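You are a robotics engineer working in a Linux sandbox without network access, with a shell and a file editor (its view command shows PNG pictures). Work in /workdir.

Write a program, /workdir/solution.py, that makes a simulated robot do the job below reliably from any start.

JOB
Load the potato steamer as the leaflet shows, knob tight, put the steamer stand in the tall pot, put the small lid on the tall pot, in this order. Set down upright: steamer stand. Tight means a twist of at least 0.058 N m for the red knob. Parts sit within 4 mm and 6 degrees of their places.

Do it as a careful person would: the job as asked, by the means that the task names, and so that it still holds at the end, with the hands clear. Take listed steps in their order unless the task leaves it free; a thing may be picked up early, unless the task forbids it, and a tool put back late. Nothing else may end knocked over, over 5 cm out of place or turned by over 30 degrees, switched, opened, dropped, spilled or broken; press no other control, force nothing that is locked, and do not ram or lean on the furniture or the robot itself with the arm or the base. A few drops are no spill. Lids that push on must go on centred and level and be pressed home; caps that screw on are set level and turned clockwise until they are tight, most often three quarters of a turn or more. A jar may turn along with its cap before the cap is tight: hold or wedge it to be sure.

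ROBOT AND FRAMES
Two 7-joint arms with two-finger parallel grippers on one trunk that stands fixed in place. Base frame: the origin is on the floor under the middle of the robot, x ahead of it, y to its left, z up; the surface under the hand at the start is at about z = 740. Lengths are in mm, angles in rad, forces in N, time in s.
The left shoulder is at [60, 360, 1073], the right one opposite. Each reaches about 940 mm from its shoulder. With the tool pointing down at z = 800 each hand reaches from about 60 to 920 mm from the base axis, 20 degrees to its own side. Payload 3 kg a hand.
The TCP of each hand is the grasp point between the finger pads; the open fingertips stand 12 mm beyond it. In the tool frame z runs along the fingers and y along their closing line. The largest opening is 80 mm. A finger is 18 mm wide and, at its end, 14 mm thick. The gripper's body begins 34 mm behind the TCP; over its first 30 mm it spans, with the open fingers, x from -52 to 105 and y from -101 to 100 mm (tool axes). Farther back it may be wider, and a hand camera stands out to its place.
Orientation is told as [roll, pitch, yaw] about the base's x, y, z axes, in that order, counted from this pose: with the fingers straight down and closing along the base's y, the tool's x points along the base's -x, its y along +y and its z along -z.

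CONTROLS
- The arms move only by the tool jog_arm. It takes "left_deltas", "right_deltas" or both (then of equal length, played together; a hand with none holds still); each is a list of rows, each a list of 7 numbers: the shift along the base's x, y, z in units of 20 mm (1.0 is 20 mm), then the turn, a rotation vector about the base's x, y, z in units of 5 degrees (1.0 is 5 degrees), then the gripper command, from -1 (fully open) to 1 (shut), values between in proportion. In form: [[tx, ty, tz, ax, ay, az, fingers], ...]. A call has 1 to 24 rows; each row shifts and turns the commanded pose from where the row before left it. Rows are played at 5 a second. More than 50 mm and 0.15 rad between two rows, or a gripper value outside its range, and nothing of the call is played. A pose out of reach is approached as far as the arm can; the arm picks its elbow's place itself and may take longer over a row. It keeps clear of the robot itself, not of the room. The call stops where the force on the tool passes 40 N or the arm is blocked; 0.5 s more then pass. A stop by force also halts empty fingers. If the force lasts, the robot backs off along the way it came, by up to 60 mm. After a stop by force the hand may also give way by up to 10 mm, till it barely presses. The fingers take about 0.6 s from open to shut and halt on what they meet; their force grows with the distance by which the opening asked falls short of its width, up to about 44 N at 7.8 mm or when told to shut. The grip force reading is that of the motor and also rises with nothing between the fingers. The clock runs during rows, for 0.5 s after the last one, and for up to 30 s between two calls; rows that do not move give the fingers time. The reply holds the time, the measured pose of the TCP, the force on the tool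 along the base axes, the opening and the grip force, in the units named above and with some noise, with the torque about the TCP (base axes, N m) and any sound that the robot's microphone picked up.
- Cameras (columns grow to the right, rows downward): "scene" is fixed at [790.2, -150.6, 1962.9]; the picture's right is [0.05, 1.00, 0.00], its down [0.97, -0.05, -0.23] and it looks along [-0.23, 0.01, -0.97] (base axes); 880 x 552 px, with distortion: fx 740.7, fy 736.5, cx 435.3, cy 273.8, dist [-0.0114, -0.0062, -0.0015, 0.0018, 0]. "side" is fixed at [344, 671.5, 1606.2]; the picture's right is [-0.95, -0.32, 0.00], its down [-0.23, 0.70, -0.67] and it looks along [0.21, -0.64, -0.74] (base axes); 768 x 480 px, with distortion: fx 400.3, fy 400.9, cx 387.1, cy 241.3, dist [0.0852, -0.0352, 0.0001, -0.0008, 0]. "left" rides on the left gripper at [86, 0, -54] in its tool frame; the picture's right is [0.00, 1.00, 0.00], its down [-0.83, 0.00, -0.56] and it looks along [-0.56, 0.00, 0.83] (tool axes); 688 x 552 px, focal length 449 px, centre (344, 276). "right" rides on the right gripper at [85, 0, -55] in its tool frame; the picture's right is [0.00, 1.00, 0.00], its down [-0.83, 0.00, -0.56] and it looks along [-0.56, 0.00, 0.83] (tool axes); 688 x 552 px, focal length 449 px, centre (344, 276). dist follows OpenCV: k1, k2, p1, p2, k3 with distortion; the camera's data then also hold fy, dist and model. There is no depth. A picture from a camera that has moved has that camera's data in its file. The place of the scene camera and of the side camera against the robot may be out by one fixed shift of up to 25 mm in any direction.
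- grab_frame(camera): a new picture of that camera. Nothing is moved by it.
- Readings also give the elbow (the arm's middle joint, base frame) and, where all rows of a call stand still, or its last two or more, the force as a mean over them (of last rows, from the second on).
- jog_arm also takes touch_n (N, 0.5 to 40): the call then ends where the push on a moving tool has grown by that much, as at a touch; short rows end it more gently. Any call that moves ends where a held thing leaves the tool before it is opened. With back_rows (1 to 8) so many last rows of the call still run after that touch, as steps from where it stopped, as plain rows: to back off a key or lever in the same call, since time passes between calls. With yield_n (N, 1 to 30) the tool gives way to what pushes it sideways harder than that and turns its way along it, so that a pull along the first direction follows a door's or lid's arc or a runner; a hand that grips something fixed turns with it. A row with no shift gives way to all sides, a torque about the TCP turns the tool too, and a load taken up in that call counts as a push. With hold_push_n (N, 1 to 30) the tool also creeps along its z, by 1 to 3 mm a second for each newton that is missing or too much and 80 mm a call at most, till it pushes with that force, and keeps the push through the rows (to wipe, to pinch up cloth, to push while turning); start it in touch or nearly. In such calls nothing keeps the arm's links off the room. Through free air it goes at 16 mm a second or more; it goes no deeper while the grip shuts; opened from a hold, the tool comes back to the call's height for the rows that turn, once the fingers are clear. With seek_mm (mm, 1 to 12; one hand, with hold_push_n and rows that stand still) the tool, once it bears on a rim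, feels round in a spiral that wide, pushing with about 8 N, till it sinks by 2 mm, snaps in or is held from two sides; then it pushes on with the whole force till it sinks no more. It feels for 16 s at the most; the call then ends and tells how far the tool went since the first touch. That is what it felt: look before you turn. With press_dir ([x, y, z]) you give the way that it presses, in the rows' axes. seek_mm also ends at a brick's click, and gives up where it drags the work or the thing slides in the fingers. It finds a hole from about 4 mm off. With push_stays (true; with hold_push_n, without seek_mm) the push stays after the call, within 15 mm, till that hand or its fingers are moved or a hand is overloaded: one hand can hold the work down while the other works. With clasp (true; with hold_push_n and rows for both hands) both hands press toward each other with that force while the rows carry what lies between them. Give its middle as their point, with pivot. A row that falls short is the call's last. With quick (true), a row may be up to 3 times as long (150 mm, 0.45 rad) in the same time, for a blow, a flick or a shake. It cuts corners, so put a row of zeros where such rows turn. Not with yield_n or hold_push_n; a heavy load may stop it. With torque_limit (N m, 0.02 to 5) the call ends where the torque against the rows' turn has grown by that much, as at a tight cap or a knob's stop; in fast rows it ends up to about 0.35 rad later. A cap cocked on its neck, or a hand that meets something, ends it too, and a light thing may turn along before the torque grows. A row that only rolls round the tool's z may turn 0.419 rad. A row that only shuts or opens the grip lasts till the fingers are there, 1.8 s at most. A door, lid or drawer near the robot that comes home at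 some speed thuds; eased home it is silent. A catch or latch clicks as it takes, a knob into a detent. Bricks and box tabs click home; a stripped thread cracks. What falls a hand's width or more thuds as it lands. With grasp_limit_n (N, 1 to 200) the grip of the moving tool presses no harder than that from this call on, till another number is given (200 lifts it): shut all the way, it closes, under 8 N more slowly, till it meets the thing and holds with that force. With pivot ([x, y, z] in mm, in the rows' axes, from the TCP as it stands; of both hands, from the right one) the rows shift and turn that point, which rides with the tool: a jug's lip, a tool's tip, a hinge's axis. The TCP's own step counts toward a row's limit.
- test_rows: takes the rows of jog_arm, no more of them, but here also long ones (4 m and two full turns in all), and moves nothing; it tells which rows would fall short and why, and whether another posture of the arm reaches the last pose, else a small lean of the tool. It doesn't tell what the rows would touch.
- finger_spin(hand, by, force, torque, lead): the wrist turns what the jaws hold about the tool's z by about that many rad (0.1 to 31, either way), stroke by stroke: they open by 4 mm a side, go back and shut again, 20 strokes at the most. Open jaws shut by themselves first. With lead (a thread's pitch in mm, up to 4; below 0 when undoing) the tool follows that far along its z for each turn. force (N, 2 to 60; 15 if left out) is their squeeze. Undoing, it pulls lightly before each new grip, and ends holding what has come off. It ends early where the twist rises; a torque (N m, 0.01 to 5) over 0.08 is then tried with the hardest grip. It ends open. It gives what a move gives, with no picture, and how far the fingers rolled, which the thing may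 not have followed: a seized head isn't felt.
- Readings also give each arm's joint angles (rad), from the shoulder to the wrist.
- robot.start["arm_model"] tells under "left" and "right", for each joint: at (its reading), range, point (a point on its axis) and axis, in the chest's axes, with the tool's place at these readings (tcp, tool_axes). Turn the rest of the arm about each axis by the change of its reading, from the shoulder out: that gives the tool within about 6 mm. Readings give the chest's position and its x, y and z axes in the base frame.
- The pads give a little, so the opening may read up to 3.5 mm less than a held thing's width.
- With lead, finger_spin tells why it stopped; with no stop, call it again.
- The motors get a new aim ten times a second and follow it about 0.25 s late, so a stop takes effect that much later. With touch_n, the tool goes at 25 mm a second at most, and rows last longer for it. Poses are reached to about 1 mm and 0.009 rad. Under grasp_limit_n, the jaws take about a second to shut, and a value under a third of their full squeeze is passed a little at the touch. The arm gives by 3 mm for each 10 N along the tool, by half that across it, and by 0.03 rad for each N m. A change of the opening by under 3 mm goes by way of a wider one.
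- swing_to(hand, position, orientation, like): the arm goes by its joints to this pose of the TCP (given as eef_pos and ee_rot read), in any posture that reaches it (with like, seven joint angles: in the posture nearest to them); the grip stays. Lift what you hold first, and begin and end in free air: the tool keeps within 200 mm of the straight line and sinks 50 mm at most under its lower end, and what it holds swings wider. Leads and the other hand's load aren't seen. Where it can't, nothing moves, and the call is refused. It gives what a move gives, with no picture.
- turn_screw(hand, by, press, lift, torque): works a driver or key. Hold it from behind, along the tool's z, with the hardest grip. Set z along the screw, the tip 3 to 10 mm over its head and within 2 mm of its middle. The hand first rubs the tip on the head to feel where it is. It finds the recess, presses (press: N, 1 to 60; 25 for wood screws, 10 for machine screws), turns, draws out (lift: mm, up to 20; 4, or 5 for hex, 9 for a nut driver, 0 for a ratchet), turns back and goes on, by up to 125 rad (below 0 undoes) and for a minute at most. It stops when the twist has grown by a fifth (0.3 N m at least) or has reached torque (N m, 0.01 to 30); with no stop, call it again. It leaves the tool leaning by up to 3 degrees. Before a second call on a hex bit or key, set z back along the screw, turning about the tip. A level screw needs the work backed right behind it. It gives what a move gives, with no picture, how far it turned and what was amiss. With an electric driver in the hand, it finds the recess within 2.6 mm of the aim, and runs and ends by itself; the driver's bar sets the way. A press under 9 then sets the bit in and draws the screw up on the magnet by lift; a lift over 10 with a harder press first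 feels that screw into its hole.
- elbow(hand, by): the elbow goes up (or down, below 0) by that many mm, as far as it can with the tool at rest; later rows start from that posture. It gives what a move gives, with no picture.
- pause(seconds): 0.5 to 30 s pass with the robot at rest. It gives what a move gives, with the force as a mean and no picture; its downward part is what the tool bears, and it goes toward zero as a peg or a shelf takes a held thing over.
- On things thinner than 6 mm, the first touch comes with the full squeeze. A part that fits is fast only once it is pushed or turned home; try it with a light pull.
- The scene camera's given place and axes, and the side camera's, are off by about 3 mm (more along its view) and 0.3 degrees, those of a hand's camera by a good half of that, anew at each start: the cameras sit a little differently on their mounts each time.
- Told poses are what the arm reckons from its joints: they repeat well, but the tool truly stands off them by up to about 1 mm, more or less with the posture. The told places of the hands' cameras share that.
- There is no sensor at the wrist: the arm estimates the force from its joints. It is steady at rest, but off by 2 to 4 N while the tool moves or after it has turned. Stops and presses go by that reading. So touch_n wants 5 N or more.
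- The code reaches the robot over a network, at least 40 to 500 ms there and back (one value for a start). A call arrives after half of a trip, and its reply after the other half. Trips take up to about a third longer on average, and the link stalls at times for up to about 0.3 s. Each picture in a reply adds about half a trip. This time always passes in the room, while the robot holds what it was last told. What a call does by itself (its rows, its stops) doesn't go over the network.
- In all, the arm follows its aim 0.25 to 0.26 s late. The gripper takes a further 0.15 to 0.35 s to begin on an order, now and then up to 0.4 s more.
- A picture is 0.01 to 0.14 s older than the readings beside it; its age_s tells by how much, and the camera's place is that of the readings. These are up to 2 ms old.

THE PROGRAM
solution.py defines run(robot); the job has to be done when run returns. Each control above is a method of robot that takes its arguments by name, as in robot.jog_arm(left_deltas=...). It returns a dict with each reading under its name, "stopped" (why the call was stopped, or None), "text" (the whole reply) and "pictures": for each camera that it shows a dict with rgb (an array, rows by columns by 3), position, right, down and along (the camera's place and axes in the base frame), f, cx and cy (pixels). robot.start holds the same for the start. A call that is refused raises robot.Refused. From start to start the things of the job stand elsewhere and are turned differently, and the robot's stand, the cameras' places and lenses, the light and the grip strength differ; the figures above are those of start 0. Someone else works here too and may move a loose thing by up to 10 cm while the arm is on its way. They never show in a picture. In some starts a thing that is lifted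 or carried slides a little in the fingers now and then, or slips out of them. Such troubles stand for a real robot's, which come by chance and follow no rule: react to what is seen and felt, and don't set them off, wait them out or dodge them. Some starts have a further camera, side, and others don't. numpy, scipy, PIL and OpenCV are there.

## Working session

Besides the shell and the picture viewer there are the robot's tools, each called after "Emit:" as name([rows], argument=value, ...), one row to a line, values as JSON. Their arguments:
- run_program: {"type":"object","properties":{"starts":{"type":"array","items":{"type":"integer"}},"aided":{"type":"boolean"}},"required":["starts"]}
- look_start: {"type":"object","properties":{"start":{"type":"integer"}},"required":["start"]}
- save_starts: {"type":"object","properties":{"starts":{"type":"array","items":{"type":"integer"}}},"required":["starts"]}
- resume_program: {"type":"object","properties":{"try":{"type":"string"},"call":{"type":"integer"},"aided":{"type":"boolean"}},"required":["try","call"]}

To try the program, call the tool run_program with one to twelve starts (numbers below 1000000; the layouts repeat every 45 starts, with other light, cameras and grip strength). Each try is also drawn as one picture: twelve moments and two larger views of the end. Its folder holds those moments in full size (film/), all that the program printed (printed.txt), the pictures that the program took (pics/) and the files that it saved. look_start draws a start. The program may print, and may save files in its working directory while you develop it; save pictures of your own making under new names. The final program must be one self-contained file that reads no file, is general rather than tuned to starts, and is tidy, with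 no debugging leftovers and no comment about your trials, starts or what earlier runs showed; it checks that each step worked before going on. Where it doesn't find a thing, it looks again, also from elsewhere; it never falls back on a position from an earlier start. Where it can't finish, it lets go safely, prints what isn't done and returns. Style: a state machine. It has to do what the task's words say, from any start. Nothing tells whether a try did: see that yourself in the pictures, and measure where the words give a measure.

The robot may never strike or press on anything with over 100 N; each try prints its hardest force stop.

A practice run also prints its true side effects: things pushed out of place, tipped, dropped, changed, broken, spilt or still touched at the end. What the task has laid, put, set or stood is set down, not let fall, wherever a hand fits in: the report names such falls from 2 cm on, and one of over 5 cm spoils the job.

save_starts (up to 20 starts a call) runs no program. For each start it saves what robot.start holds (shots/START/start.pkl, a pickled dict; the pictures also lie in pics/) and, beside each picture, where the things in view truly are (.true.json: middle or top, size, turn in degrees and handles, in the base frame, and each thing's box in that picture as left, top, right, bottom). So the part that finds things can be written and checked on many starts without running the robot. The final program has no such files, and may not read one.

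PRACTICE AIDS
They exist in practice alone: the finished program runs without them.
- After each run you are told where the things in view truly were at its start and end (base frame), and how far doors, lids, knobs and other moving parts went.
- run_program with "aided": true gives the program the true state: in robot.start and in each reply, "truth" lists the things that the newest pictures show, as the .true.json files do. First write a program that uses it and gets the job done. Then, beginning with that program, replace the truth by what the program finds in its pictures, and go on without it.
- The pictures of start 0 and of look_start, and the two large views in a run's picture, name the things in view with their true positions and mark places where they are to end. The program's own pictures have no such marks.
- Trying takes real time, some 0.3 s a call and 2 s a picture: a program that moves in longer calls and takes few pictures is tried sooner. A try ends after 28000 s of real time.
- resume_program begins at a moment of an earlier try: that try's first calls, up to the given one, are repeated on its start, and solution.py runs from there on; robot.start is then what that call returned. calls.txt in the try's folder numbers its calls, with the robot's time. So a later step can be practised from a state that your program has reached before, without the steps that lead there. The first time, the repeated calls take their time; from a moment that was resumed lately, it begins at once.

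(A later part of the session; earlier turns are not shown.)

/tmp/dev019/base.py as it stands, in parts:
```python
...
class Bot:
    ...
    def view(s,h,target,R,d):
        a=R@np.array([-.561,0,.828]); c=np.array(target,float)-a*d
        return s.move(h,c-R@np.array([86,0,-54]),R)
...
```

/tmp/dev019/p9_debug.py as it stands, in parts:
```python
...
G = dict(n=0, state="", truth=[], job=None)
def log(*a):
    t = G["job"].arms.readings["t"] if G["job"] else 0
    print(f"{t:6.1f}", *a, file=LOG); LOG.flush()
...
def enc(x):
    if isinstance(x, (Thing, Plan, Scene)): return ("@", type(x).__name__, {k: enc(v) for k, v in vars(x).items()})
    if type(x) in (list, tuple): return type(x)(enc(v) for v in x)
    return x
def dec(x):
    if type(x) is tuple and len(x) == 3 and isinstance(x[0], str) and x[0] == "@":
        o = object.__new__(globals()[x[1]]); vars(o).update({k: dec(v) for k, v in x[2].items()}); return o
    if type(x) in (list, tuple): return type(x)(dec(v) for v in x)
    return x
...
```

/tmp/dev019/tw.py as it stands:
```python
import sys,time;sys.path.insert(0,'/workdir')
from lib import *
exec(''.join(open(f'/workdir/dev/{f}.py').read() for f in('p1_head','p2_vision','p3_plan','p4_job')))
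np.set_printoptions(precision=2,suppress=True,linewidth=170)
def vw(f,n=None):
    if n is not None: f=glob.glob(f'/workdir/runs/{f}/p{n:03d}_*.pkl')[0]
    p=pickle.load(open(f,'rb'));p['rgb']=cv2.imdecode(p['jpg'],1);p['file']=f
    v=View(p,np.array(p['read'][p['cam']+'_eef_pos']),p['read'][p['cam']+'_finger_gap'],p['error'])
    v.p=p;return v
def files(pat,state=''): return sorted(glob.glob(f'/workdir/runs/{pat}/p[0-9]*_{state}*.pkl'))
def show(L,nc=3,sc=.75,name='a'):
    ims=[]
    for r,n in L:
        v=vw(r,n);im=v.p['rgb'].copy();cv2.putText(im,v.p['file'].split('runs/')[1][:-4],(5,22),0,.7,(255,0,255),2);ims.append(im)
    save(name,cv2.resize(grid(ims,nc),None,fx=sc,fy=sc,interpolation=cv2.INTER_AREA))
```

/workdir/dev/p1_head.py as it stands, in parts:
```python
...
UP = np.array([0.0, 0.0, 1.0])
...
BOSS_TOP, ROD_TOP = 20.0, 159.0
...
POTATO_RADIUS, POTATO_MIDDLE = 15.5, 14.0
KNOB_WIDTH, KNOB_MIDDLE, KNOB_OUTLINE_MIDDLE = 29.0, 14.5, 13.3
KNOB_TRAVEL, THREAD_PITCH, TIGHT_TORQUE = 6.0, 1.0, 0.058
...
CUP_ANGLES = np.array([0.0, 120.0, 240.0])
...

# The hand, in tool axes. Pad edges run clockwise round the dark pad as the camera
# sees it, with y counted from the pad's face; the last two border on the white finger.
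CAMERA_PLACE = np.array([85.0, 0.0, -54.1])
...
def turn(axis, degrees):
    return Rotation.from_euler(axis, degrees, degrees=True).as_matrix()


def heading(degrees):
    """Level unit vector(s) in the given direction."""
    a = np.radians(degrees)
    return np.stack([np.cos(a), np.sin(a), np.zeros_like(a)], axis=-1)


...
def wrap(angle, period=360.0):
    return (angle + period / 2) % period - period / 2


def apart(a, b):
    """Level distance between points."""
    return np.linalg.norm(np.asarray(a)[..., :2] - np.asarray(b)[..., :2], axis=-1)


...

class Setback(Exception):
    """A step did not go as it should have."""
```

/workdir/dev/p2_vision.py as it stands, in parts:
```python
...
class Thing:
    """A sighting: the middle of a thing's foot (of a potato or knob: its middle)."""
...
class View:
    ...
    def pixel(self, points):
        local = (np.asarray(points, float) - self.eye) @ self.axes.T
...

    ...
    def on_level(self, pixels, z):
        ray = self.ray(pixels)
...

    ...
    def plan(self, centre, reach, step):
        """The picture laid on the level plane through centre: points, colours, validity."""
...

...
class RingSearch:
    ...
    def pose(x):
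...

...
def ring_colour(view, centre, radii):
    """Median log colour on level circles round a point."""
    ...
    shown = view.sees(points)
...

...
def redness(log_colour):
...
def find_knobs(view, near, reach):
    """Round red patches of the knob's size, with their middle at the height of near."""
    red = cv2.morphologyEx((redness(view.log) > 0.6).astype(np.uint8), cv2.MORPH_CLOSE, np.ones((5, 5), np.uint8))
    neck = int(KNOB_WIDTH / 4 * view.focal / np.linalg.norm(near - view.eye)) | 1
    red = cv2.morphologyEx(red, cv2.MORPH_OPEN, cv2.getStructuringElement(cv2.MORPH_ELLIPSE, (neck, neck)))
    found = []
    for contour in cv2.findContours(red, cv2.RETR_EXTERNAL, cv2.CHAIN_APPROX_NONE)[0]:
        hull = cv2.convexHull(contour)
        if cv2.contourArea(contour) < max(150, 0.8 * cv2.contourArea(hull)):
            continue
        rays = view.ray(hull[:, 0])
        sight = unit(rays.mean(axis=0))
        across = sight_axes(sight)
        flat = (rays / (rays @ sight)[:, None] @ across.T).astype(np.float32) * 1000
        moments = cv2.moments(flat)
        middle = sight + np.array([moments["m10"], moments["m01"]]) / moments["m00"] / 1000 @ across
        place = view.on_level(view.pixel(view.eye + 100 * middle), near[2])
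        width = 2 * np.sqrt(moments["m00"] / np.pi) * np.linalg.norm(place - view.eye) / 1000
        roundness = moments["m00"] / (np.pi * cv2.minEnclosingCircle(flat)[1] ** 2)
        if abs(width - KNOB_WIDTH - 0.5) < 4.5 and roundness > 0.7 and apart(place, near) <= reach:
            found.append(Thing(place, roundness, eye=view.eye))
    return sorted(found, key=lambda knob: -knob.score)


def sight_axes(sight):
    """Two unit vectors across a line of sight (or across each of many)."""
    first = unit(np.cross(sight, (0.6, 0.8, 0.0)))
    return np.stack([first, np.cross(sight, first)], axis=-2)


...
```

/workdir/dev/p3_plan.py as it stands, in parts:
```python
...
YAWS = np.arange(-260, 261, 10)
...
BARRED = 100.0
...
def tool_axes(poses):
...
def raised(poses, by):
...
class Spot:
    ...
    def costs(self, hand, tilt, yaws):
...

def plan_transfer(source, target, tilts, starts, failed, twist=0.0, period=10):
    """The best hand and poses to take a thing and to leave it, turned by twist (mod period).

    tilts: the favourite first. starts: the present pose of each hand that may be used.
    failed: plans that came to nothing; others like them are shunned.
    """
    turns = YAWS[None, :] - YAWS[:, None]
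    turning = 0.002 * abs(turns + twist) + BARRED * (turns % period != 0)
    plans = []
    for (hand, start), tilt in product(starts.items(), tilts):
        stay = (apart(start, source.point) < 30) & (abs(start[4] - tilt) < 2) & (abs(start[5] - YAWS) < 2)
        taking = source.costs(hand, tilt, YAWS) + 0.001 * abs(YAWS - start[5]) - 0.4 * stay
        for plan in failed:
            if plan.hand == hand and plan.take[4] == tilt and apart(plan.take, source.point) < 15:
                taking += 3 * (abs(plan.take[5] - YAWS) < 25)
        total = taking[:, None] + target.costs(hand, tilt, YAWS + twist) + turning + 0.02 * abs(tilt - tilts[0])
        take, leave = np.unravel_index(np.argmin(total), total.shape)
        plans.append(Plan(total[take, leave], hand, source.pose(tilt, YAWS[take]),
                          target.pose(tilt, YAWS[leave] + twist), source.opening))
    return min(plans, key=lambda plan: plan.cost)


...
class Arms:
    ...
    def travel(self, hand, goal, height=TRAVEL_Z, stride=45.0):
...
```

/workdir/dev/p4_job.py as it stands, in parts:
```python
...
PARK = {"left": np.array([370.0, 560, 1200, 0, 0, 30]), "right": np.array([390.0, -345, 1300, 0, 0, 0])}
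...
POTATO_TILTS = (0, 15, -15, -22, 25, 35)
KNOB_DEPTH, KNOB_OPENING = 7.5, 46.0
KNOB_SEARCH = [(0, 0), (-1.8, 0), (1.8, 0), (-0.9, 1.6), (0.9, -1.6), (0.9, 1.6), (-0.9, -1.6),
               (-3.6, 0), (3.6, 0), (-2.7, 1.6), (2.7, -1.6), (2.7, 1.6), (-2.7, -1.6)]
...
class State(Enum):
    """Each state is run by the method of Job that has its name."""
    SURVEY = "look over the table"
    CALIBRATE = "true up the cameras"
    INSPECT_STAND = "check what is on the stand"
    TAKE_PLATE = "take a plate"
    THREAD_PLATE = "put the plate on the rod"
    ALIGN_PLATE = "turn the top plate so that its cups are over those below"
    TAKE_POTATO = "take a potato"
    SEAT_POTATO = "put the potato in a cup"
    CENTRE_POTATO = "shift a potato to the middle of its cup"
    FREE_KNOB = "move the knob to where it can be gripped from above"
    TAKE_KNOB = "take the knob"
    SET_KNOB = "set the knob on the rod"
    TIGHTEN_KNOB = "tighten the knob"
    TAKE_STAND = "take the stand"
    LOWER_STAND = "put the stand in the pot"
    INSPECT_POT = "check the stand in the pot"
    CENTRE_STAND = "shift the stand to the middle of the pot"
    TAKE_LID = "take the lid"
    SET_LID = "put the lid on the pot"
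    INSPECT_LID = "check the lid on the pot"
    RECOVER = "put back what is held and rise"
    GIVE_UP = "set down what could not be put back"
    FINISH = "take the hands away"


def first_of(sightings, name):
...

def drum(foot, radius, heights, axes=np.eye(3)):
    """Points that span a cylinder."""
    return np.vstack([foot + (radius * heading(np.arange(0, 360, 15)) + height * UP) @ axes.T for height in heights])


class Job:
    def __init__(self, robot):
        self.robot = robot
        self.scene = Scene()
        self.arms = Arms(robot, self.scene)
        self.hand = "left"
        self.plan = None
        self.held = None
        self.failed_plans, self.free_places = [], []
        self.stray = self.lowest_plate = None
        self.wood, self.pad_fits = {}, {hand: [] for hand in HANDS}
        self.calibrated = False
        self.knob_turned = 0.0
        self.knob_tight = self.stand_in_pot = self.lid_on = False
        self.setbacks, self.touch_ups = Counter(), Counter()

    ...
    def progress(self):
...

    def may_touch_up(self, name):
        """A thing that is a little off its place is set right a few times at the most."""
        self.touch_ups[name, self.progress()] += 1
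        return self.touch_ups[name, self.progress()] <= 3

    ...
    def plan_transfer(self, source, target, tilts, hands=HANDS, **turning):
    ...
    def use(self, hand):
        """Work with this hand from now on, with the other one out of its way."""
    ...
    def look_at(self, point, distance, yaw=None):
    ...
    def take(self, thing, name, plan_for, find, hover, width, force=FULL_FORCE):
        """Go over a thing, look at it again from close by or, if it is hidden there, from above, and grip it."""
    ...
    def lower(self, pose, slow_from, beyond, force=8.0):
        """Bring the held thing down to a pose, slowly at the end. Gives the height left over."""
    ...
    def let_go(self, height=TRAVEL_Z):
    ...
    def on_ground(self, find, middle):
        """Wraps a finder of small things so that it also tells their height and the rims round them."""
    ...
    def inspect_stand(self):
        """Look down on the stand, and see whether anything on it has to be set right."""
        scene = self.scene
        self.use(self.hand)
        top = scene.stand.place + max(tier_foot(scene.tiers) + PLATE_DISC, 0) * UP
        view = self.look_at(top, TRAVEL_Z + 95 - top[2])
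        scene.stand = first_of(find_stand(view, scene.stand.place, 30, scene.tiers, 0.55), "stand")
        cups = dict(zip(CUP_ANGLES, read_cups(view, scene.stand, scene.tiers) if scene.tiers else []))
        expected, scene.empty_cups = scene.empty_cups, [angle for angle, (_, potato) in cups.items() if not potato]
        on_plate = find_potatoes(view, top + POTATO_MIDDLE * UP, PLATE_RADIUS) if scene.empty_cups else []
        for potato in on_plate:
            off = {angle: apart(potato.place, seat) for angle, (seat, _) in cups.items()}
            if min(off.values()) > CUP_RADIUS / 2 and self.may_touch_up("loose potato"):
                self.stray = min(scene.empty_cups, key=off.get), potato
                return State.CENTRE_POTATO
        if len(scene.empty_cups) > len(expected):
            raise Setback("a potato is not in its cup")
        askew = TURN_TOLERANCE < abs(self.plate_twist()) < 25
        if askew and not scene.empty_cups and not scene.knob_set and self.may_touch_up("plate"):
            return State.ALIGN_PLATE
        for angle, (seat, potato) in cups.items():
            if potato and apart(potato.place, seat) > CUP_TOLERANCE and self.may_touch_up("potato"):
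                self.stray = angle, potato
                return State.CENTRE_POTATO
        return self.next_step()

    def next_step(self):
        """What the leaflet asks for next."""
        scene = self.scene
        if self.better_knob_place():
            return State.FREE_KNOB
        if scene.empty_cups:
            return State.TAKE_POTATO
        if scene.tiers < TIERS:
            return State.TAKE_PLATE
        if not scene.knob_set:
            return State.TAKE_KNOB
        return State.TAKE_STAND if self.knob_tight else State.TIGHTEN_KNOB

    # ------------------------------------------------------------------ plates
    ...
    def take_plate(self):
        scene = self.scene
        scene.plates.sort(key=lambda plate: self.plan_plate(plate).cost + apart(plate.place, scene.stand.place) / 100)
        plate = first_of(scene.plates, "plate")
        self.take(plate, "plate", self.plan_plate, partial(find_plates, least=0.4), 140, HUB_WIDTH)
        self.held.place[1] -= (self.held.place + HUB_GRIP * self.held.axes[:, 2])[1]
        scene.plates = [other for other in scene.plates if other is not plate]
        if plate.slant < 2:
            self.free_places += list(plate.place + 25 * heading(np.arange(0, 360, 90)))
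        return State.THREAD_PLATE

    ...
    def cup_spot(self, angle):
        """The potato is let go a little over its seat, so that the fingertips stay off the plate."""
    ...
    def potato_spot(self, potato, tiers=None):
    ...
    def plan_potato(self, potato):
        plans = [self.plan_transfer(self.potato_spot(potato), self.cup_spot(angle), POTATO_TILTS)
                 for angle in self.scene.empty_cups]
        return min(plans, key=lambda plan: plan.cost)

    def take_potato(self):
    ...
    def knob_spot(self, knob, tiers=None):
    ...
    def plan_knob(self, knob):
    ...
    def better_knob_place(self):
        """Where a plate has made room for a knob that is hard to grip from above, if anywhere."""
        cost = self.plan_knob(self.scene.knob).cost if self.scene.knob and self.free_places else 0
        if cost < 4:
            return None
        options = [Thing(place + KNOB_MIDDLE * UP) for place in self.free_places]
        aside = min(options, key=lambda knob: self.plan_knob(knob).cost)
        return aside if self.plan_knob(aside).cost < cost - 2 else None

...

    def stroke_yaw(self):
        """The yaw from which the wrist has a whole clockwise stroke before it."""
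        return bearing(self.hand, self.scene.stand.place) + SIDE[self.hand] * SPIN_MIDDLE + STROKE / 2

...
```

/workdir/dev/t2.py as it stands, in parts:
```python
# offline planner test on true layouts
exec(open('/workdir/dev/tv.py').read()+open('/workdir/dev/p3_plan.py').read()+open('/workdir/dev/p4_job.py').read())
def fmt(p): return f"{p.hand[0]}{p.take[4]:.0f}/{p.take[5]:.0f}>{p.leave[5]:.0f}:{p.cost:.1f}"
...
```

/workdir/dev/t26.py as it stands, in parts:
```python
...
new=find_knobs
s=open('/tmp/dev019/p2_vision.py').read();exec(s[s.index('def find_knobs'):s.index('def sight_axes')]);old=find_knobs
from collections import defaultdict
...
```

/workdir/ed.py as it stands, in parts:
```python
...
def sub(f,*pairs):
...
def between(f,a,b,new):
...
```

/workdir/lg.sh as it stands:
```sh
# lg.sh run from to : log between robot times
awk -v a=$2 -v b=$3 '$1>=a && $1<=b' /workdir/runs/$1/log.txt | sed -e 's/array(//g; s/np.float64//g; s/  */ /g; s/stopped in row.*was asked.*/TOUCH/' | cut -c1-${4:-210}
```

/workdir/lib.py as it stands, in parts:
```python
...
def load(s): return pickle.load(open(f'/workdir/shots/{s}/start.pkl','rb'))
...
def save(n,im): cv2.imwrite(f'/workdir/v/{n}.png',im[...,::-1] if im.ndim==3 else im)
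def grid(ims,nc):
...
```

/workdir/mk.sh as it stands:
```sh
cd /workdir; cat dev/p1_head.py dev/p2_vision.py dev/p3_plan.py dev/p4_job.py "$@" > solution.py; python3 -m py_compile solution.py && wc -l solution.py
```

```bash
cd /workdir && cp -r dev dev_bak_0945 && python3 - <<'E'
from ed import *
sub('p1_head.py', '''
# The hand, in tool axes.''', '''
# The knob's neck and head, by their circles: height over the middle, radius.
KNOB_PARTS = [[(-13.3, 9.6), (-5, 9.6)], [(-5, 14.6), (9, 14.6), (13.3, 8)]]

# The hand, in tool axes.''',
'''class Setback(''', '''def drum(foot, radius, heights, axes=np.eye(3)):
    """Points that span a cylinder."""
    return np.vstack([foot + (radius * heading(np.arange(0, 360, 15)) + height * UP) @ axes.T for height in heights])


class Setback(''')
sub('p4_job.py', '''def drum(foot, radius, heights, axes=np.eye(3)):
    """Points that span a cylinder."""
    return np.vstack([foot + (radius * heading(np.arange(0, 360, 15)) + height * UP) @ axes.T for height in heights])


''', '')
sub('p2_vision.py', '''def sight_axes(sight):''', '''def knob_axes(view, middle):
    """How the knob lies, seen from above: its neck shows if it is on its side, its hole if it is on its head."""
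    def outline(place, axes, size=1.0):
        mask = np.zeros(view.free.shape, np.uint8)
        for part in KNOB_PARTS:
            points = np.vstack([drum(place, size * radius, [size * height], axes) for height, radius in part])
            cv2.fillConvexPoly(mask, cv2.convexHull(np.rint(view.pixel(points)).astype(np.int32)), 1)
        return mask > 0

    def overlap(axes):
        shift = np.argwhere(red).mean(axis=0) - np.argwhere(outline(middle, axes)).mean(axis=0)
        mask = outline(view.on_level(view.pixel(middle) + shift[::-1], middle[2]), axes)
        return (mask & red).sum() / (mask | red).sum()

    red = ndimage.binary_fill_holes((redness(view.log) > KNOB_REDNESS) & outline(middle, np.eye(3), 1.5))
    holed = redness(ring_colour(view, middle + 12 * UP, [0.5, 1.5])) < KNOB_REDNESS / 2
    return max([turn("y", 180 * holed)] + [turn("yz", (90, yaw)) for yaw in range(0, 360, 10)], key=overlap)


def sight_axes(sight):''',
'''(redness(view.log) > 0.6).astype(np.uint8), cv2.MORPH_CLOSE, np.ones((5, 5), np.uint8))''', '''np.uint8(redness(view.log) > KNOB_REDNESS), cv2.MORPH_CLOSE, np.ones((5, 5), np.uint8))''')
sub('p1_head.py', 'KNOB_WIDTH, KNOB_MIDDLE, KNOB_OUTLINE_MIDDLE = 29.0, 14.5, 13.3', 'KNOB_WIDTH, KNOB_MIDDLE, KNOB_OUTLINE_MIDDLE, KNOB_REDNESS = 29.0, 14.5, 13.3, 0.6')
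sub('p3_plan.py', '''def plan_transfer(source, target, tilts, starts, failed, twist=0.0, period=10):
    """The best hand and poses to take a thing and to leave it, turned by twist (mod period).

    tilts: the favourite first. starts: the present pose of each hand that may be used.
    failed: plans that came to nothing; others like them are shunned.
    """
''', '''def plan_transfer(source, target, tilts, starts, failed, twist=0.0, period=10, lean=0, facing=None):
    """The best hand and poses to take a thing and to leave it, turned by twist (mod period) and tipped by lean.

    tilts: the favourite first. starts: the present pose of each hand that may be used.
    failed: plans that came to nothing; others like them are shunned. facing: the yaw to take it at, if it matters.
    """
''', '''    turning = 0.002 * abs(turns + twist) + BARRED * (turns % period != 0)
''', '''    turning = 0.002 * abs(turns + twist) + BARRED * (turns % period != 0)
    if facing is not None:
        turning[abs(wrap(YAWS - facing)) > 11] += BARRED
''', '''        total = taking[:, None] + target.costs(hand, tilt, YAWS + twist) + turning + 0.02 * abs(tilt - tilts[0])
''', '''        total = taking[:, None] + target.costs(hand, tilt + lean, YAWS + twist) + turning + 0.02 * abs(tilt - tilts[0])
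''', '''target.pose(tilt, YAWS[leave] + twist)''', '''target.pose(tilt + lean, YAWS[leave] + twist)''')
E
cat > dev/t41.py <<'E'
exec(open('dev/tw.py').read())
exec(open('dev/p9_debug.py').read().split('def enc(x):')[1].split('class Counting')[0].join(['def enc(x):','']))
def job(run,state,k=0):
    S=[s for s in map(pickle.loads,pickle.load(open(f'/workdir/runs/{run}/states.pkl','rb'))) if s['state']==state][k]
    j=object.__new__(Job); vars(j).update({k:dec(v) for k,v in S['job'].items()}); j.arms=type('A',(),{'pose':lambda s,h:PARK[h]})(); return j
rng=np.random.default_rng(0)
if __name__=='__main__' and len(sys.argv)>1:
  for r in ['034_start1626','034_start1726','034_start1772','034_start1818','034_start1864','034_start1910','034_start1956','034_start2002','034_start2049']:
    j=job(r,'TAKE_KNOB'); k0=j.scene.knob.place.copy(); out=[]
    for i in range(6):
        k=j.scene.knob; k.rims=()
        while 1:
            k.place=k0+np.r_[rng.normal(0,40,2),0]
            if apart(k.place,j.scene.stand.place)>95 and k.place[0]<j.scene.back-20: break
        psi=rng.integers(36)*10
        opts=[Thing(p+KNOB_MIDDLE*UP) for p in j.free_places]; a=min(opts,key=lambda k:j.plan_knob(k).cost)
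        c=[min(j.plan_transfer(j.knob_spot(k),j.knob_spot(t),(ti,),lean=l,facing=psi+180*(l>0)).cost for ti,l in((-22,68),(46,-68))) for t in (k,a)]
        out.append(np.round(c+[j.plan_transfer(j.knob_spot(k),j.knob_spot(a),(0, 12, -12, -22, 22, 32)).cost]).astype(int).tolist())
    print(r,k0[:2],j.scene.stand.place[:2],a.place,out)
E
time python3 dev/t41.py 1
```

```text
034_start1626 [634.35 209.19] [554.09  51.5 ] [644.23 414.83 757.19] [[2, 1, 0], [102, 101, 0], [103, 102, 0], [100, 100, 1], [5, 100, 0], [101, 101, 0]]
034_start1726 [674.51 123.44] [588.37  -2.11] [688.29 429.23 758.08] [[3, 3, 1], [4, 101, 0], [101, 100, 0], [102, 101, 0], [101, 100, 0], [100, 100, 0]]
034_start1772 [634.83 222.47] [576.28   1.41] [697.21 363.21 757.36] [[1, 1, 0], [0, 0, 0], [100, 100, 0], [1, 1, 0], [1, 1, 0], [2, 2, 0]]
034_start1818 [688.15  18.19] [545.21   9.63] [661.97 313.51 757.75] [[204, 103, 0], [204, 202, 1], [204, 103, 1], [204, 102, 2], [101, 100, 1], [204, 202, 4]]
034_start1864 [680.73 174.35] [671.45   9.64] [762.84 319.55 757.31] [[101, 101, 0], [2, 100, 0], [100, 100, 0], [101, 101, 0], [100, 100, 0], [102, 101, 0]]
034_start1910 [594.48 227.61] [671.58  55.04] [765.73 372.29 758.92] [[1, 1, 1], [0, 0, 1], [0, 0, 0], [100, 100, 0], [100, 100, 0], [0, 0, 0]]
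034_start1956 [670.7  207.73] [552.53  62.81] [652.74 404.59 758.05] [[6, 4, 0], [5, 100, 0], [0, 0, 0], [101, 100, 0], [100, 100, 0], [104, 102, 0]]
034_start2002 [715.76 150.47] [659.42  23.89] [758.75 365.97 757.43] [[0, 1, 0], [103, 101, 0], [101, 101, 0], [101, 101, 0], [0, 0, 1], [0, 0, 1]]
034_start2049 [415.85 204.  ] [497.39  23.2 ] [390.85 179.   757.45] [[3, 3, 1], [3, 3, 1], [101, 101, 1], [0, 1, 1], [1, 1, 1], [1, 1, 1]]
real	0m20.207s
user	0m20.295s
sys	0m0.076s
```

```bash
cd /workdir && python3 - <<'E'
from ed import *
sub('p3_plan.py', '''    failed: plans that came to nothing; others like them are shunned. facing: the yaw to take it at, if it matters.
''', '''    failed: plans that came to nothing; others like them are shunned.
    facing: where the side of the thing points that the tipping is to bring up, if it matters.
''', 'turning[abs(wrap(YAWS - facing)) > 11] += BARRED', 'turning[abs(wrap(YAWS + 180 * (lean > 0) - facing)) > 11] += BARRED',
'''    return min(plans, key=lambda plan: plan.cost)
''', '''    return cheapest(plans)
''', '''def plan_transfer(source,''', '''def cheapest(plans):
    return min(plans, key=lambda plan: plan.cost)


def plan_transfer(source,''')
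sub('p4_job.py', '''        plans = [self.plan_transfer(self.potato_spot(potato), self.cup_spot(angle), POTATO_TILTS)
                 for angle in self.scene.empty_cups]
        return min(plans, key=lambda plan: plan.cost)
''', '''        return cheapest(self.plan_transfer(self.potato_spot(potato), self.cup_spot(angle), POTATO_TILTS)
                        for angle in self.scene.empty_cups)
''',
'''KNOB_DEPTH, KNOB_OPENING = 7.5, 46.0
''', '''KNOB_DEPTH, KNOB_OPENING, KNOB_TILTS = 7.5, 46.0, (0, 12, -12, -22, 22, 32)
KNOB_TIPPINGS = [(-22, 68), (46, -68)]
''',
'''    TAKE_KNOB = "take the knob"
''', '''    INSPECT_KNOB = "check how the knob lies"
    RIGHT_KNOB = "stand the knob up"
    TAKE_KNOB = "take the knob"
''',
'''        self.knob_tight = self.stand_in_pot = self.lid_on = False
''', '''        self.knob_moved = self.knob_tight = self.stand_in_pot = self.lid_on = False
''',
'''            return State.TAKE_KNOB
        return State.TAKE_STAND''', '''            return State.INSPECT_KNOB if self.knob_moved else State.TAKE_KNOB
        return State.TAKE_STAND''',
'''            self.free_places += list(plate.place + 25 * heading(np.arange(0, 360, 90)))
''', '''            self.free_places += map(Thing, plate.place + KNOB_MIDDLE * UP + 25 * heading(np.arange(0, 360, 90)))
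''',
'''        cups = dict(zip(CUP_ANGLES, read_cups''', '''        if scene.knob_set and not self.knob_tight and not knob_on_rod(view, scene.stand):
            scene.knob_set = False
            raise Setback("the knob is not on the rod")
        cups = dict(zip(CUP_ANGLES, read_cups''')
between('p4_job.py', '''        options = [Thing(place + KNOB_MIDDLE * UP)''', '''    def stroke_yaw(self):''', '''        aside = min(self.free_places, key=lambda knob: self.plan_knob(knob).cost)
        return aside if self.plan_knob(aside).cost < cost - 2 else None

    def pick_up_knob(self, plan_for):
        if not self.scene.knob:
            raise Setback("the knob is not to be seen")
        self.knob_moved = True
        self.take(self.scene.knob, "knob", plan_for, self.on_ground(find_knobs, KNOB_MIDDLE), 70, KNOB_WIDTH)
        self.scene.knob = None

    def move_knob(self, plan_for):
        self.pick_up_knob(plan_for)
        leave = self.plan.leave
        self.arms.travel(self.hand, raised(leave, 60))
        self.lower(leave, 15, 3)
        self.let_go()
        self.scene.knob = Thing(leave[:3] + KNOB_DEPTH * tool_axes(leave)[:, 2])

    def free_knob(self):
        aside = self.knob_spot(self.better_knob_place())
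        self.move_knob(lambda knob: self.plan_transfer(self.knob_spot(knob), aside, KNOB_TILTS))
        return State.INSPECT_STAND

    def inspect_knob(self):
        """A knob that has been put down or has fallen may not be upright."""
        if not self.scene.knob:
            raise Setback("the knob is not to be seen")
        place = self.scene.knob.place
        self.use("left" if place[1] > 0 else "right")
        view = self.look_at(place, 280, 0)
        self.scene.knob = knob = first_of(find_knobs(view, place, 40), "knob")
        knob.axes = knob_axes(view, knob.place)
        return State.RIGHT_KNOB if knob.slant and self.may_touch_up("knob", 8) else State.TAKE_KNOB

    def plan_tipping(self, knob, facing=None):
        spot = self.knob_spot(knob)
        return cheapest(self.plan_transfer(spot, spot, [tilt], lean=lean, facing=facing)
                        for tilt, lean in KNOB_TIPPINGS)

    def right_knob(self):
        """Tip the knob by most of a right angle; if the hand has no room for that, first lay it elsewhere."""
        def plan_for(knob):
            tipping = self.plan_tipping(knob, facing)
            carrying = self.plan_transfer(self.knob_spot(knob), aside, KNOB_TILTS, twist=60, period=180)
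            return tipping if tipping.cost < carrying.cost + 6 else carrying

        fallen = self.scene.knob
        facing = fallen.yaw if fallen.slant < 135 else None
        aside = self.knob_spot(min(self.free_places + [fallen], key=lambda knob: self.plan_tipping(knob).cost))
        self.move_knob(plan_for)
        return State.INSPECT_KNOB

''')
sub('p2_vision.py', '[turn("yz", (90, yaw)) for', '[turn("yz", (89, yaw)) for',
'''def sight_axes(sight):''', '''def knob_on_rod(view, stand):
    return redness(ring_colour(view, stand.place + ROD_TOP * UP, [8, 11])) > KNOB_REDNESS / 2


def sight_axes(sight):''')
E
cat ed.py; grep -n "def stroke_yaw" dev/p4_job.py
cat > dev/t42.py <<'E'
exec(open('dev/t41.py').read())
for r in ['034_start1626','034_start1726','034_start1772','034_start1818','034_start1864','034_start1910','034_start1956','034_start2002','034_start2049','028_start1043','028_start1091','028_start1183','028_start1244','028_start900','028_start947','028_start994']:
    j=job(r,'TAKE_KNOB'); j.scene.knob=None; j.scene.knob_set=False
    fp=[Thing(p+KNOB_MIDDLE*UP) for p in j.free_places]
    a=min(fp,key=lambda k:j.plan_tipping(k).cost)
    print(r,a.place,round(j.plan_knob(a).cost,1),[min(int(j.plan_tipping(a,f).cost),99) for f in range(0,360,30)])
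E
python3 dev/t42.py
```

```text
import sys
def sub(f,*pairs):
    p='/workdir/dev/'+f;s=open(p).read()
    for a,b in zip(pairs[::2],pairs[1::2]):
        if s.count(a)!=1: print('!!!! count',s.count(a),repr(a[:70]));continue
        s=s.replace(a,b)
    open(p,'w').write(s)
def between(f,a,b,new):
    p='/workdir/dev/'+f;s=open(p).read();i=s.index(a);j=s.index(b,i+1)
    open(p,'w').write(s[:i]+new+s[j:])
574:    def stroke_yaw(self):
034_start1626 [594.23 414.83 757.19] 1.1 [0, 0, 0, 0, 0, 99, 99, 99, 0, 0, 0, 0]
034_start1726 [663.29 454.23 758.08] 0.6 [0, 0, 0, 0, 0, 1, 99, 99, 0, 0, 0, 2]
034_start1772 [672.21 388.21 757.36] 0.6 [0, 0, 0, 0, 0, 99, 99, 99, 0, 0, 0, 2]
034_start1818 [636.97 288.51 757.75] 0.8 [99, 0, 0, 0, 1, 99, 99, 2, 0, 0, 1, 99]
034_start1864 [737.84 344.55 757.31] 0.2 [99, 0, 0, 0, 0, 1, 99, 1, 0, 0, 1, 99]
034_start1910 [740.73 397.29 758.92] 0.2 [99, 0, 0, 0, 0, 1, 99, 1, 0, 0, 1, 99]
034_start1956 [627.74 429.59 758.05] 0.9 [0, 0, 0, 0, 0, 2, 99, 99, 0, 0, 0, 1]
034_start2002 [733.75 340.97 757.43] 0.2 [99, 0, 0, 0, 0, 1, 99, 1, 0, 0, 1, 99]
034_start2049 [575.15 375.63 756.99] 1.3 [0, 0, 0, 0, 1, 99, 99, 99, 0, 0, 0, 0]
028_start1043 [720.81 453.49 758.98] 0.3 [0, 0, 0, 0, 0, 1, 99, 99, 0, 0, 0, 99]
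028_start1091 [726.88 428.34 757.91] 0.4 [0, 0, 0, 0, 0, 1, 99, 99, 0, 0, 0, 99]
028_start1183 [638.52 412.93 757.04] 0.9 [99, 0, 0, 0, 0, 99, 99, 99, 0, 0, 0, 2]
028_start1244 [761.79 362.58 757.33] 0.2 [1, 0, 0, 0, 0, 1, 99, 1, 0, 0, 1, 3]
028_start900 [537.38 361.4  758.18] 101.5 [0, 0, 0, 0, 1, 99, 99, 99, 0, 0, 0, 0]
028_start947 [544.94 415.03 757.35] 101.6 [0, 0, 0, 0, 0, 99, 99, 99, 1, 0, 0, 0]
028_start994 [633.24 421.57 757.79] 0.8 [0, 0, 0, 0, 0, 2, 99, 99, 0, 0, 0, 0]
```

```bash
cd /workdir && python3 - <<'E'
from ed import *
sub('p3_plan.py', 'lean=0, facing=None):', 'lean=0, top=UP):',
'''    facing: where the side of the thing points that the tipping is to bring up, if it matters.
''', '''    top: where the thing's top points; the tipping has to bring it up.
''', '''    turning = 0.002 * abs(turns + twist) + BARRED * (turns % period != 0)
    if facing is not None:
        turning[abs(wrap(YAWS + 180 * (lean > 0) - facing)) > 11] += BARRED
''', '''    astray = np.linalg.norm(top[:2]) + np.sign(lean) * heading(YAWS) @ top > 0.02
    turning = 0.002 * abs(turns + twist) + BARRED * ((turns % period != 0) | astray[:, None])
''')
sub('p2_vision.py', '''def knob_axes(view, middle):
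    """How the knob lies, seen from above: its neck shows if it is on its side, its hole if it is on its head."""''',
'''def knob_top(view, middle):
    """Where the knob's top points. From above, its neck shows if it is on its side, its hole if it is on its head."""''',
'''[turn("yz", (89, yaw)) for yaw in range(0, 360, 10)], key=overlap)''', '''[turn("yz", (90, yaw)) for yaw in range(0, 360, 10)], key=overlap)[:, 2]''')
sub('p4_job.py', '''    def may_touch_up(self, name):''', '''    def may_touch_up(self, name, most=3):''', 'self.progress()] <= 3', 'self.progress()] <= most',
'''        self.knob_turned = 0.0
        self.knob_moved = self.knob_tight''', '''        self.knob_top, self.knob_turned = UP, 0.0
        self.knob_moved = self.knob_tight''',
'''    def pick_up_knob(self, plan_for):
        if not self.scene.knob:
            raise Setback("the knob is not to be seen")
''', '''    def pick_up_knob(self, plan_for):
''',
'''        if not scene.knob_set:
            return State.INSPECT_KNOB if self.knob_moved else State.TAKE_KNOB
        return State.TAKE_STAND if self.knob_tight else State.TIGHTEN_KNOB
''', '''        if scene.knob_set:
            return State.TAKE_STAND if self.knob_tight else State.TIGHTEN_KNOB
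        if not scene.knob:
            raise Setback("the knob is not to be seen")
        return State.INSPECT_KNOB if self.knob_moved else State.TAKE_KNOB
''')
between('p4_job.py', '''    def inspect_knob(self):''', '''    def stroke_yaw(self):''', '''    def inspect_knob(self):
        """A knob that has been put down or has fallen may not be upright."""
        place = self.scene.knob.place
        self.use("left" if place[1] > 0 else "right")
        view = self.look_at(place, 280, 0)
        self.scene.knob = first_of(find_knobs(view, place, 40), "knob")
        self.knob_top = knob_top(view, self.scene.knob.place)
        if self.knob_top[2] < 0.5 and self.may_touch_up("knob", 8):
            return State.RIGHT_KNOB
        self.knob_moved = False
        return self.next_step()

    def plan_tipping(self, knob, top=UP):
        spot = self.knob_spot(knob)
        return cheapest(self.plan_transfer(spot, spot, [tilt], lean=lean, top=top) for tilt, lean in KNOB_TIPPINGS)

    def right_knob(self):
        """Tip the knob by most of a right angle; if the hand has no room for that, first lay it elsewhere."""
        def plan_for(knob):
            tipping = self.plan_tipping(knob, self.knob_top)
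            carrying = self.plan_transfer(self.knob_spot(knob), self.knob_spot(aside), KNOB_TILTS, twist=60, period=180)
            return tipping if tipping.cost < carrying.cost + 6 else carrying

        aside = min(self.free_places + [self.scene.knob],
                    key=lambda knob: self.plan_tipping(knob).cost + self.plan_knob(knob).cost)
        self.move_knob(plan_for)
        return State.INSPECT_KNOB

    def take_knob(self):
        self.pick_up_knob(self.plan_knob)
        return State.SET_KNOB

''')
E
cat > dev/x8.py <<'E'
# make the robot turn the knob on its head first
_kt = knob_top
KN = [0]
def knob_top(view, middle):
    top = _kt(view, middle); KN[0] += 1
    log("   knob top", top, [t for t in G["truth"] if "knob" in t["name"]])
    return -top if KN[0] < 12 and not G.get("inv") else top
_ik = Job.inspect_knob
def ik(self):
    if self.plan and abs(self.plan.take[4] - self.plan.leave[4]) > 30: G["tips"] = G.get("tips", 0) + 1
    G["inv"] = G.get("tips", 0) >= 2
    return _ik(self)
Job.inspect_knob = ik
_tkn = Job.take_knob
def tkn(self):
    if not G.get("inv"): return State.INSPECT_KNOB
    return _tkn(self)
Job.take_knob = tkn
Job.tighten_knob = lambda self: (self.let_go(), State.FINISH)[1]
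_st8 = _st2
def _st2(self, state):
    self.free_places = [p if isinstance(p, Thing) else Thing(p + KNOB_MIDDLE * UP) for p in self.free_places]
    return _st8(self, state)
E
python3 resume.py 034_start1726,034_start1910,034_start2049 TAKE_KNOB 0 dev/x8.py
```

```text
1877 solution.py
034_start1726 call 277 t 451.9
034_start1910 call 293 t 635.2
034_start2049 call 316 t 577.8
```

Emit:
resume_program(try="034_start1726", call=277, aided=true)

```text
start 1726: the program ran to its end; ended at 610 s after 93 calls; force stops 0; side effects: none; picture: runs/035_start1726/film.png
truly, at the start (base frame, mm): steamer stand middle [587.0, -2.0, 819.0], turned -92.0 degrees; steaming plate middle [482.0, 370.0, 765.0], turned -84.0 degrees; scrubbed potato middle [416.0, -29.0, 754.0], turned -117.0 degrees; scrubbed potato middle [397.0, -121.0, 754.0], turned 68.0 degrees; scrubbed potato middle [407.0, -324.0, 754.0], turned -81.0 degrees; steaming plate middle [500.0, 194.0, 765.0], turned -90.0 degrees; scrubbed potato middle [481.0, 42.0, 754.0], turned -82.0 degrees; scrubbed potato middle [510.0, -174.0, 758.0], turned -82.0 degrees; scrubbed potato middle [475.0, -39.0, 754.0], turned 16.0 degrees; steaming plate middle [663.0, 430.0, 765.0], turned -97.0 degrees; scrubbed potato middle [568.0, -159.0, 758.0], turned -3.0 degrees; scrubbed potato middle [727.0, -25.0, 754.0], turned 35.0 degrees; scrubbed potato middle [567.0, -283.0, 754.0], turned 8.0 degrees; red knob middle [673.0, 122.0, 757.0], turned -85.0 degrees; tall pot middle [618.0, -474.0, 824.0], turned 169.0 degrees; small lid middle [720.0, -190.0, 771.0], turned -90.0 degrees
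truly, at the end (base frame, mm): steamer stand middle [589.0, -2.0, 819.0], turned -92.0 degrees; steaming plate middle [589.0, -2.0, 823.0], turned -31.0 degrees; scrubbed potato middle [609.0, -38.0, 819.0], turned -121.0 degrees; scrubbed potato middle [543.0, -1.0, 861.0], turned 47.0 degrees; scrubbed potato middle [611.0, 33.0, 819.0], turned -12.0 degrees; steaming plate middle [589.0, -2.0, 781.0], turned -31.0 degrees; scrubbed potato middle [549.0, 1.0, 777.0], turned -53.0 degrees; scrubbed potato middle [611.0, -41.0, 861.0], turned -121.0 degrees; scrubbed potato middle [612.0, 34.0, 777.0], turned 56.0 degrees; steaming plate middle [589.0, -2.0, 865.0], turned -150.0 degrees; scrubbed potato middle [544.0, 1.0, 819.0], turned 29.0 degrees; scrubbed potato middle [611.0, -40.0, 777.0], turned 25.0 degrees; scrubbed potato middle [608.0, 37.0, 861.0], turned 33.0 degrees; red knob middle [589.0, -2.0, 905.0], turned 113.0 degrees; tall pot middle [618.0, -474.0, 824.0], turned 169.0 degrees; small lid middle [720.0, -190.0, 771.0], turned -90.0 degrees
Not done: knob not tight, stand not in the pot, lid not on the pot.
```

```bash
cd /workdir && sh lg.sh 035_start1726 0 700 230 | grep -v " move \|let_go\|find_" | sed 's/ F \[[^]]*\] [-0-9.]* gap/ g/'; python3 - <<'E'
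exec(open('dev/tw.py').read())
ims=[]
for f in files('035_start1726'):
    v=vw(f); T=[t for t in v.p['truth'] if 'knob' in t['name']]
    if T:
        im=cv2.resize(cv2.getRectSubPix(v.rgb,(130,130),tuple(map(float,v.pixel(T[0]['centre'])))),None,fx=2,fy=2);cv2.putText(im,f.split('/')[-1][:9]+' %d'%T[0]['tilt'],(5,22),0,.6,(255,0,255),2);ims.append(im)
save('a',grid(ims,5))
E
```

```text
 452.0 == TAKE_KNOB (3, 0, False, False)
 452.0 == INSPECT_KNOB (3, 0, False, False)
 461.1 look 50 left
 461.1 truth [('stand', 588.0, -2.0, 819.0, -92.0, 0), ('plate', 588.0, -2.0, 823.0, -31.0, 0), ('potato', 610.0, -39.0, 819.0, -128.0, 0), ('potato', 546.0, -3.0, 861.0, 68.0, 0), ('potato', 611.0, 35.0, 819.0, -13.0, 0), ('plate
 461.1 knob top [0. 0. 1.] [{'name': 'red knob', 'centre': [673.0, 122.0, 757.0], 'size': [30.0, 30.0, 27.0], 'yaw': -85.0, 'tilt': 0, 'foot_top_z': [744.0, 771.0]}]
 461.1 == RIGHT_KNOB (3, 0, False, False)
 468.0 look 51 left
 471.9 feel l 5 [673.1 126.4 763.6 0.1 46.1 90. ] g 46.0 0.1 [ -4 49 19 102 56 38 51] 
 473.7 grip l 2 [673.1 126.9 763.5 0.1 46.1 90. ] g 29.1 32.7 [ -4 49 19 102 56 38 51] 
 473.7 plan Plan(cost=(0.9353140953564009), hand='left', take=[672.7, 127.4, 763.7, 0. , 46. , 90. ]), leave=[672.7, 124.8, 765.5, 0. , -22. , -90. ]), opening=46.0)
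 486.8 feel l 5 [673.5 125.4 767.2 0.3 -21.9 -90.2] g 29.1 31.3 [ 1 45 18 105 18 27 -92] TOUCH
 490.5 == INSPECT_KNOB (3, 0, False, False)
 495.3 look 52 left
 495.3 truth [('stand', 588.0, -2.0, 819.0, -92.0, 0), ('plate', 588.0, -2.0, 823.0, -31.0, 0), ('potato', 610.0, -39.0, 819.0, -128.0, 0), ('potato', 546.0, -3.0, 861.0, 68.0, 0), ('potato', 611.0, 35.0, 819.0, -13.0, 0), ('plate
 495.3 knob top [0.2 1. 0. ] [{'name': 'red knob', 'centre': [673.0, 133.0, 759.0], 'size': [30.0, 30.0, 27.0], 'yaw': 173.0, 'tilt': 90, 'foot_top_z': [741.0, 776.0]}]
 495.3 == RIGHT_KNOB (3, 0, False, False)
 499.8 look 53 left
 506.1 look 54 left
 509.0 feel l 5 [673.9 131.1 766.2 -0.2 12.2 -90. ] g 46.2 0.0 [ 19 47 4 96 -21 45 -53] 
 510.4 grip l 2 [673.8 131.1 766. -0.1 12.2 -90. ] g 28.9 31.9 [ 19 47 4 96 -21 45 -53] 
 510.4 plan Plan(cost=(0.22153141384785788), hand='left', take=[673. , 130.9, 765.8, 0. , 12. , -90. ]), leave=[664.6, 453.4, 765.4, 0. , 12. , -30. ]), opening=46.0)
 517.6 feel l 5 [665.4 454.3 771.7 -0.1 11.8 -30.4] g 28.9 32.3 [ 0 42 -8 103 -3 45 -35] TOUCH
 521.3 == INSPECT_KNOB (3, 0, False, False)
 524.6 look 55 left
 524.6 truth [('stand', 588.0, -2.0, 819.0, -92.0, 0), ('plate', 588.0, -2.0, 823.0, -31.0, 0), ('potato', 610.0, -39.0, 819.0, -128.0, 0), ('potato', 546.0, -3.0, 861.0, 68.0, 0), ('potato', 611.0, 35.0, 819.0, -13.0, 0), ('plate
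 524.6 knob top [0. 0. 1.] [{'name': 'red knob', 'centre': [634.0, 473.0, 753.0], 'size': [30.0, 30.0, 27.0], 'yaw': -58.0, 'tilt': 180, 'foot_top_z': [740.0, 767.0]}]
 524.6 == RIGHT_KNOB (3, 0, False, False)
 530.4 look 56 left
 534.1 feel l 5 [635.6 468. 759.8 -0.2 45.7 -70. ] g 45.8 0.1 [ 9 46 -10 102 -42 59 -39] 
 535.3 grip l 2 [635.6 468.2 759.6 -0.2 45.7 -70. ] g 28.7 31.9 [ 9 46 -10 102 -42 59 -39] 
 535.3 plan Plan(cost=(0.16741907182615398), hand='left', take=[636. , 467.4, 759.7, 0. , 46. , -70. ]), leave=[ 634.6, 475.3, 761.5, 0. , -22. , -100. ]), opening=46.0)
 542.8 feel l 5 [ 634.1 475.7 765.3 -0.1 -22.2 -100. ] g 28.7 31.7 [ -20 40 4 109 25 45 -136] TOUCH
 546.6 == INSPECT_KNOB (3, 0, False, False)
 552.5 look 57 left
 552.5 truth [('stand', 588.0, -2.0, 819.0, -92.0, 0), ('plate', 588.0, -2.0, 823.0, -31.0, 0), ('potato', 610.0, -39.0, 819.0, -128.0, 0), ('potato', 546.0, -3.0, 861.0, 68.0, 0), ('potato', 611.0, 35.0, 819.0, -13.0, 0), ('plate
 552.5 knob top [-0.2 -1. 0. ] [{'name': 'red knob', 'centre': [633.0, 480.0, 755.0], 'size': [30.0, 30.0, 27.0], 'yaw': -10.0, 'tilt': 90, 'foot_top_z': [737.0, 772.0]}]
 552.5 == RIGHT_KNOB (3, 0, False, False)
 559.3 look 58 left
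 562.2 feel l 5 [632.7 473.8 759.6 0.1 46. -90.1] g 45.6 0.1 [ 11 42 -13 112 -59 45 -39] 
 564.0 grip l 2 [632.6 473.9 759.4 0.1 46. -90.1] g 29.1 31.8 [ 11 42 -13 112 -59 45 -39] 
 564.0 plan Plan(cost=(-0.14021798692089485), hand='left', take=[633. , 473.9, 759.7, 0. , 46. , -90. ]), leave=[ 634. , 481.9, 761.5, 0. , -22. , -110. ]), opening=46.0)
 571.4 feel l 5 [ 633.8 482.9 766.7 -0.2 -21.9 -109.7] g 29.1 31.9 [ -18 41 2 106 21 49 -142] TOUCH
 575.1 == INSPECT_KNOB (3, 0, False, False)
 581.2 look 59 left
 581.2 truth [('stand', 588.0, -2.0, 819.0, -92.0, 0), ('plate', 588.0, -2.0, 823.0, -31.0, 0), ('potato', 610.0, -39.0, 819.0, -128.0, 0), ('potato', 546.0, -3.0, 861.0, 68.0, 0), ('potato', 611.0, 35.0, 819.0, -13.0, 0), ('plate
 581.2 knob top [0. 0. 1.] [{'name': 'red knob', 'centre': [636.0, 491.0, 753.0], 'size': [30.0, 30.0, 27.0], 'yaw': 59.0, 'tilt': 0, 'foot_top_z': [740.0, 767.0]}]
 581.2 == TAKE_KNOB (3, 0, False, False)
 585.6 look 60 left
 588.3 feel l 5 [635.4 490.9 761.7 0.4 0.1 0.2] g 46.0 0.0 [ -1 38 -11 116 14 28 -22] 
 589.8 grip l 2 [635.4 491. 761.7 0.4 0.1 0.2] g 28.9 31.8 [ -1 38 -11 116 14 28 -22] 
 589.8 plan Plan(cost=(0.41348846974888515), hand='left', take=[635.6, 491. , 762. , 0. , 0. , 0. ]), leave=[588.4, -2.1, 914.1, 0. , 0. , 0. ]), opening=46.0)
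 589.8 == SET_KNOB (3, 0, False, False)
 595.0 look 61 left
 595.0 knob z 975.2 tcp [588.2 -1.8 983.3]
 599.5 feel l 10 [587.8 -2.6 913.6 0.1 -0.1 54.8] g 28.9 32.0 [ 40 26 -6 106 3 48 87] TOUCH
 600.6 press l 3 [588.3 -2.6 913.5 0.2 0. 54.8] g 28.9 32.0 [ 40 27 -6 106 4 48 87] 
 600.6 == TIGHTEN_KNOB (3, 0, False, False)
 604.2 == FINISH (3, 0, False, False)
```

View /workdir/v/a.png

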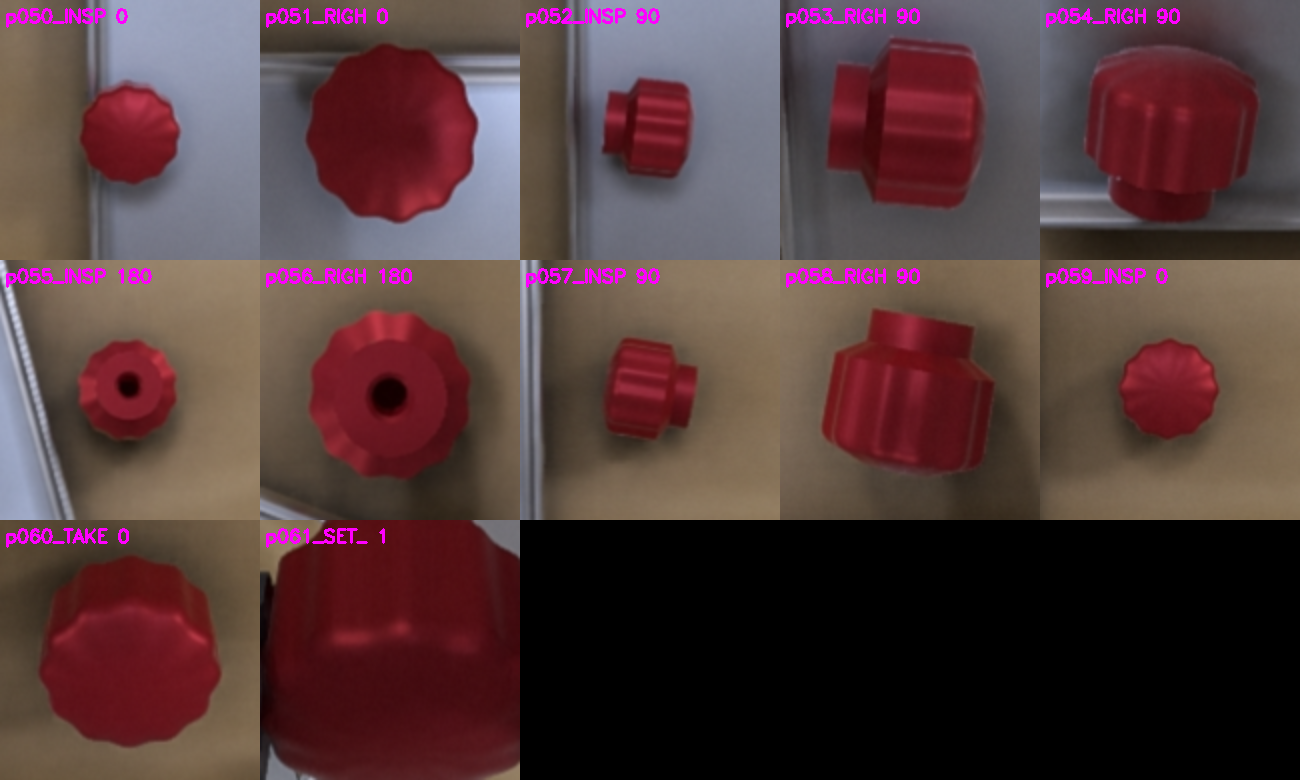

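```bash
cd /workdir && python3 - <<'E'
exec(open('dev/tw.py').read())
show([('034_start1726',0),('034_start1726',6),('035_start1726',55)],3,.7)
for n in (50,51,55,56,59):
    v=vw('035_start1726',n); T=[t for t in v.p['truth'] if 'knob' in t['name']]
    k=find_knobs(v,np.array(T[0]['centre']),20)[0]
    print(n, ring_colour(v,k.place+12*UP,[6])[0]-ring_colour(v,k.place+12*UP,[1])[0])
E
```

```text
50 -0.011117935
51 0.08022833
55 1.5082402
56 1.3960242
59 0.0039896965
```

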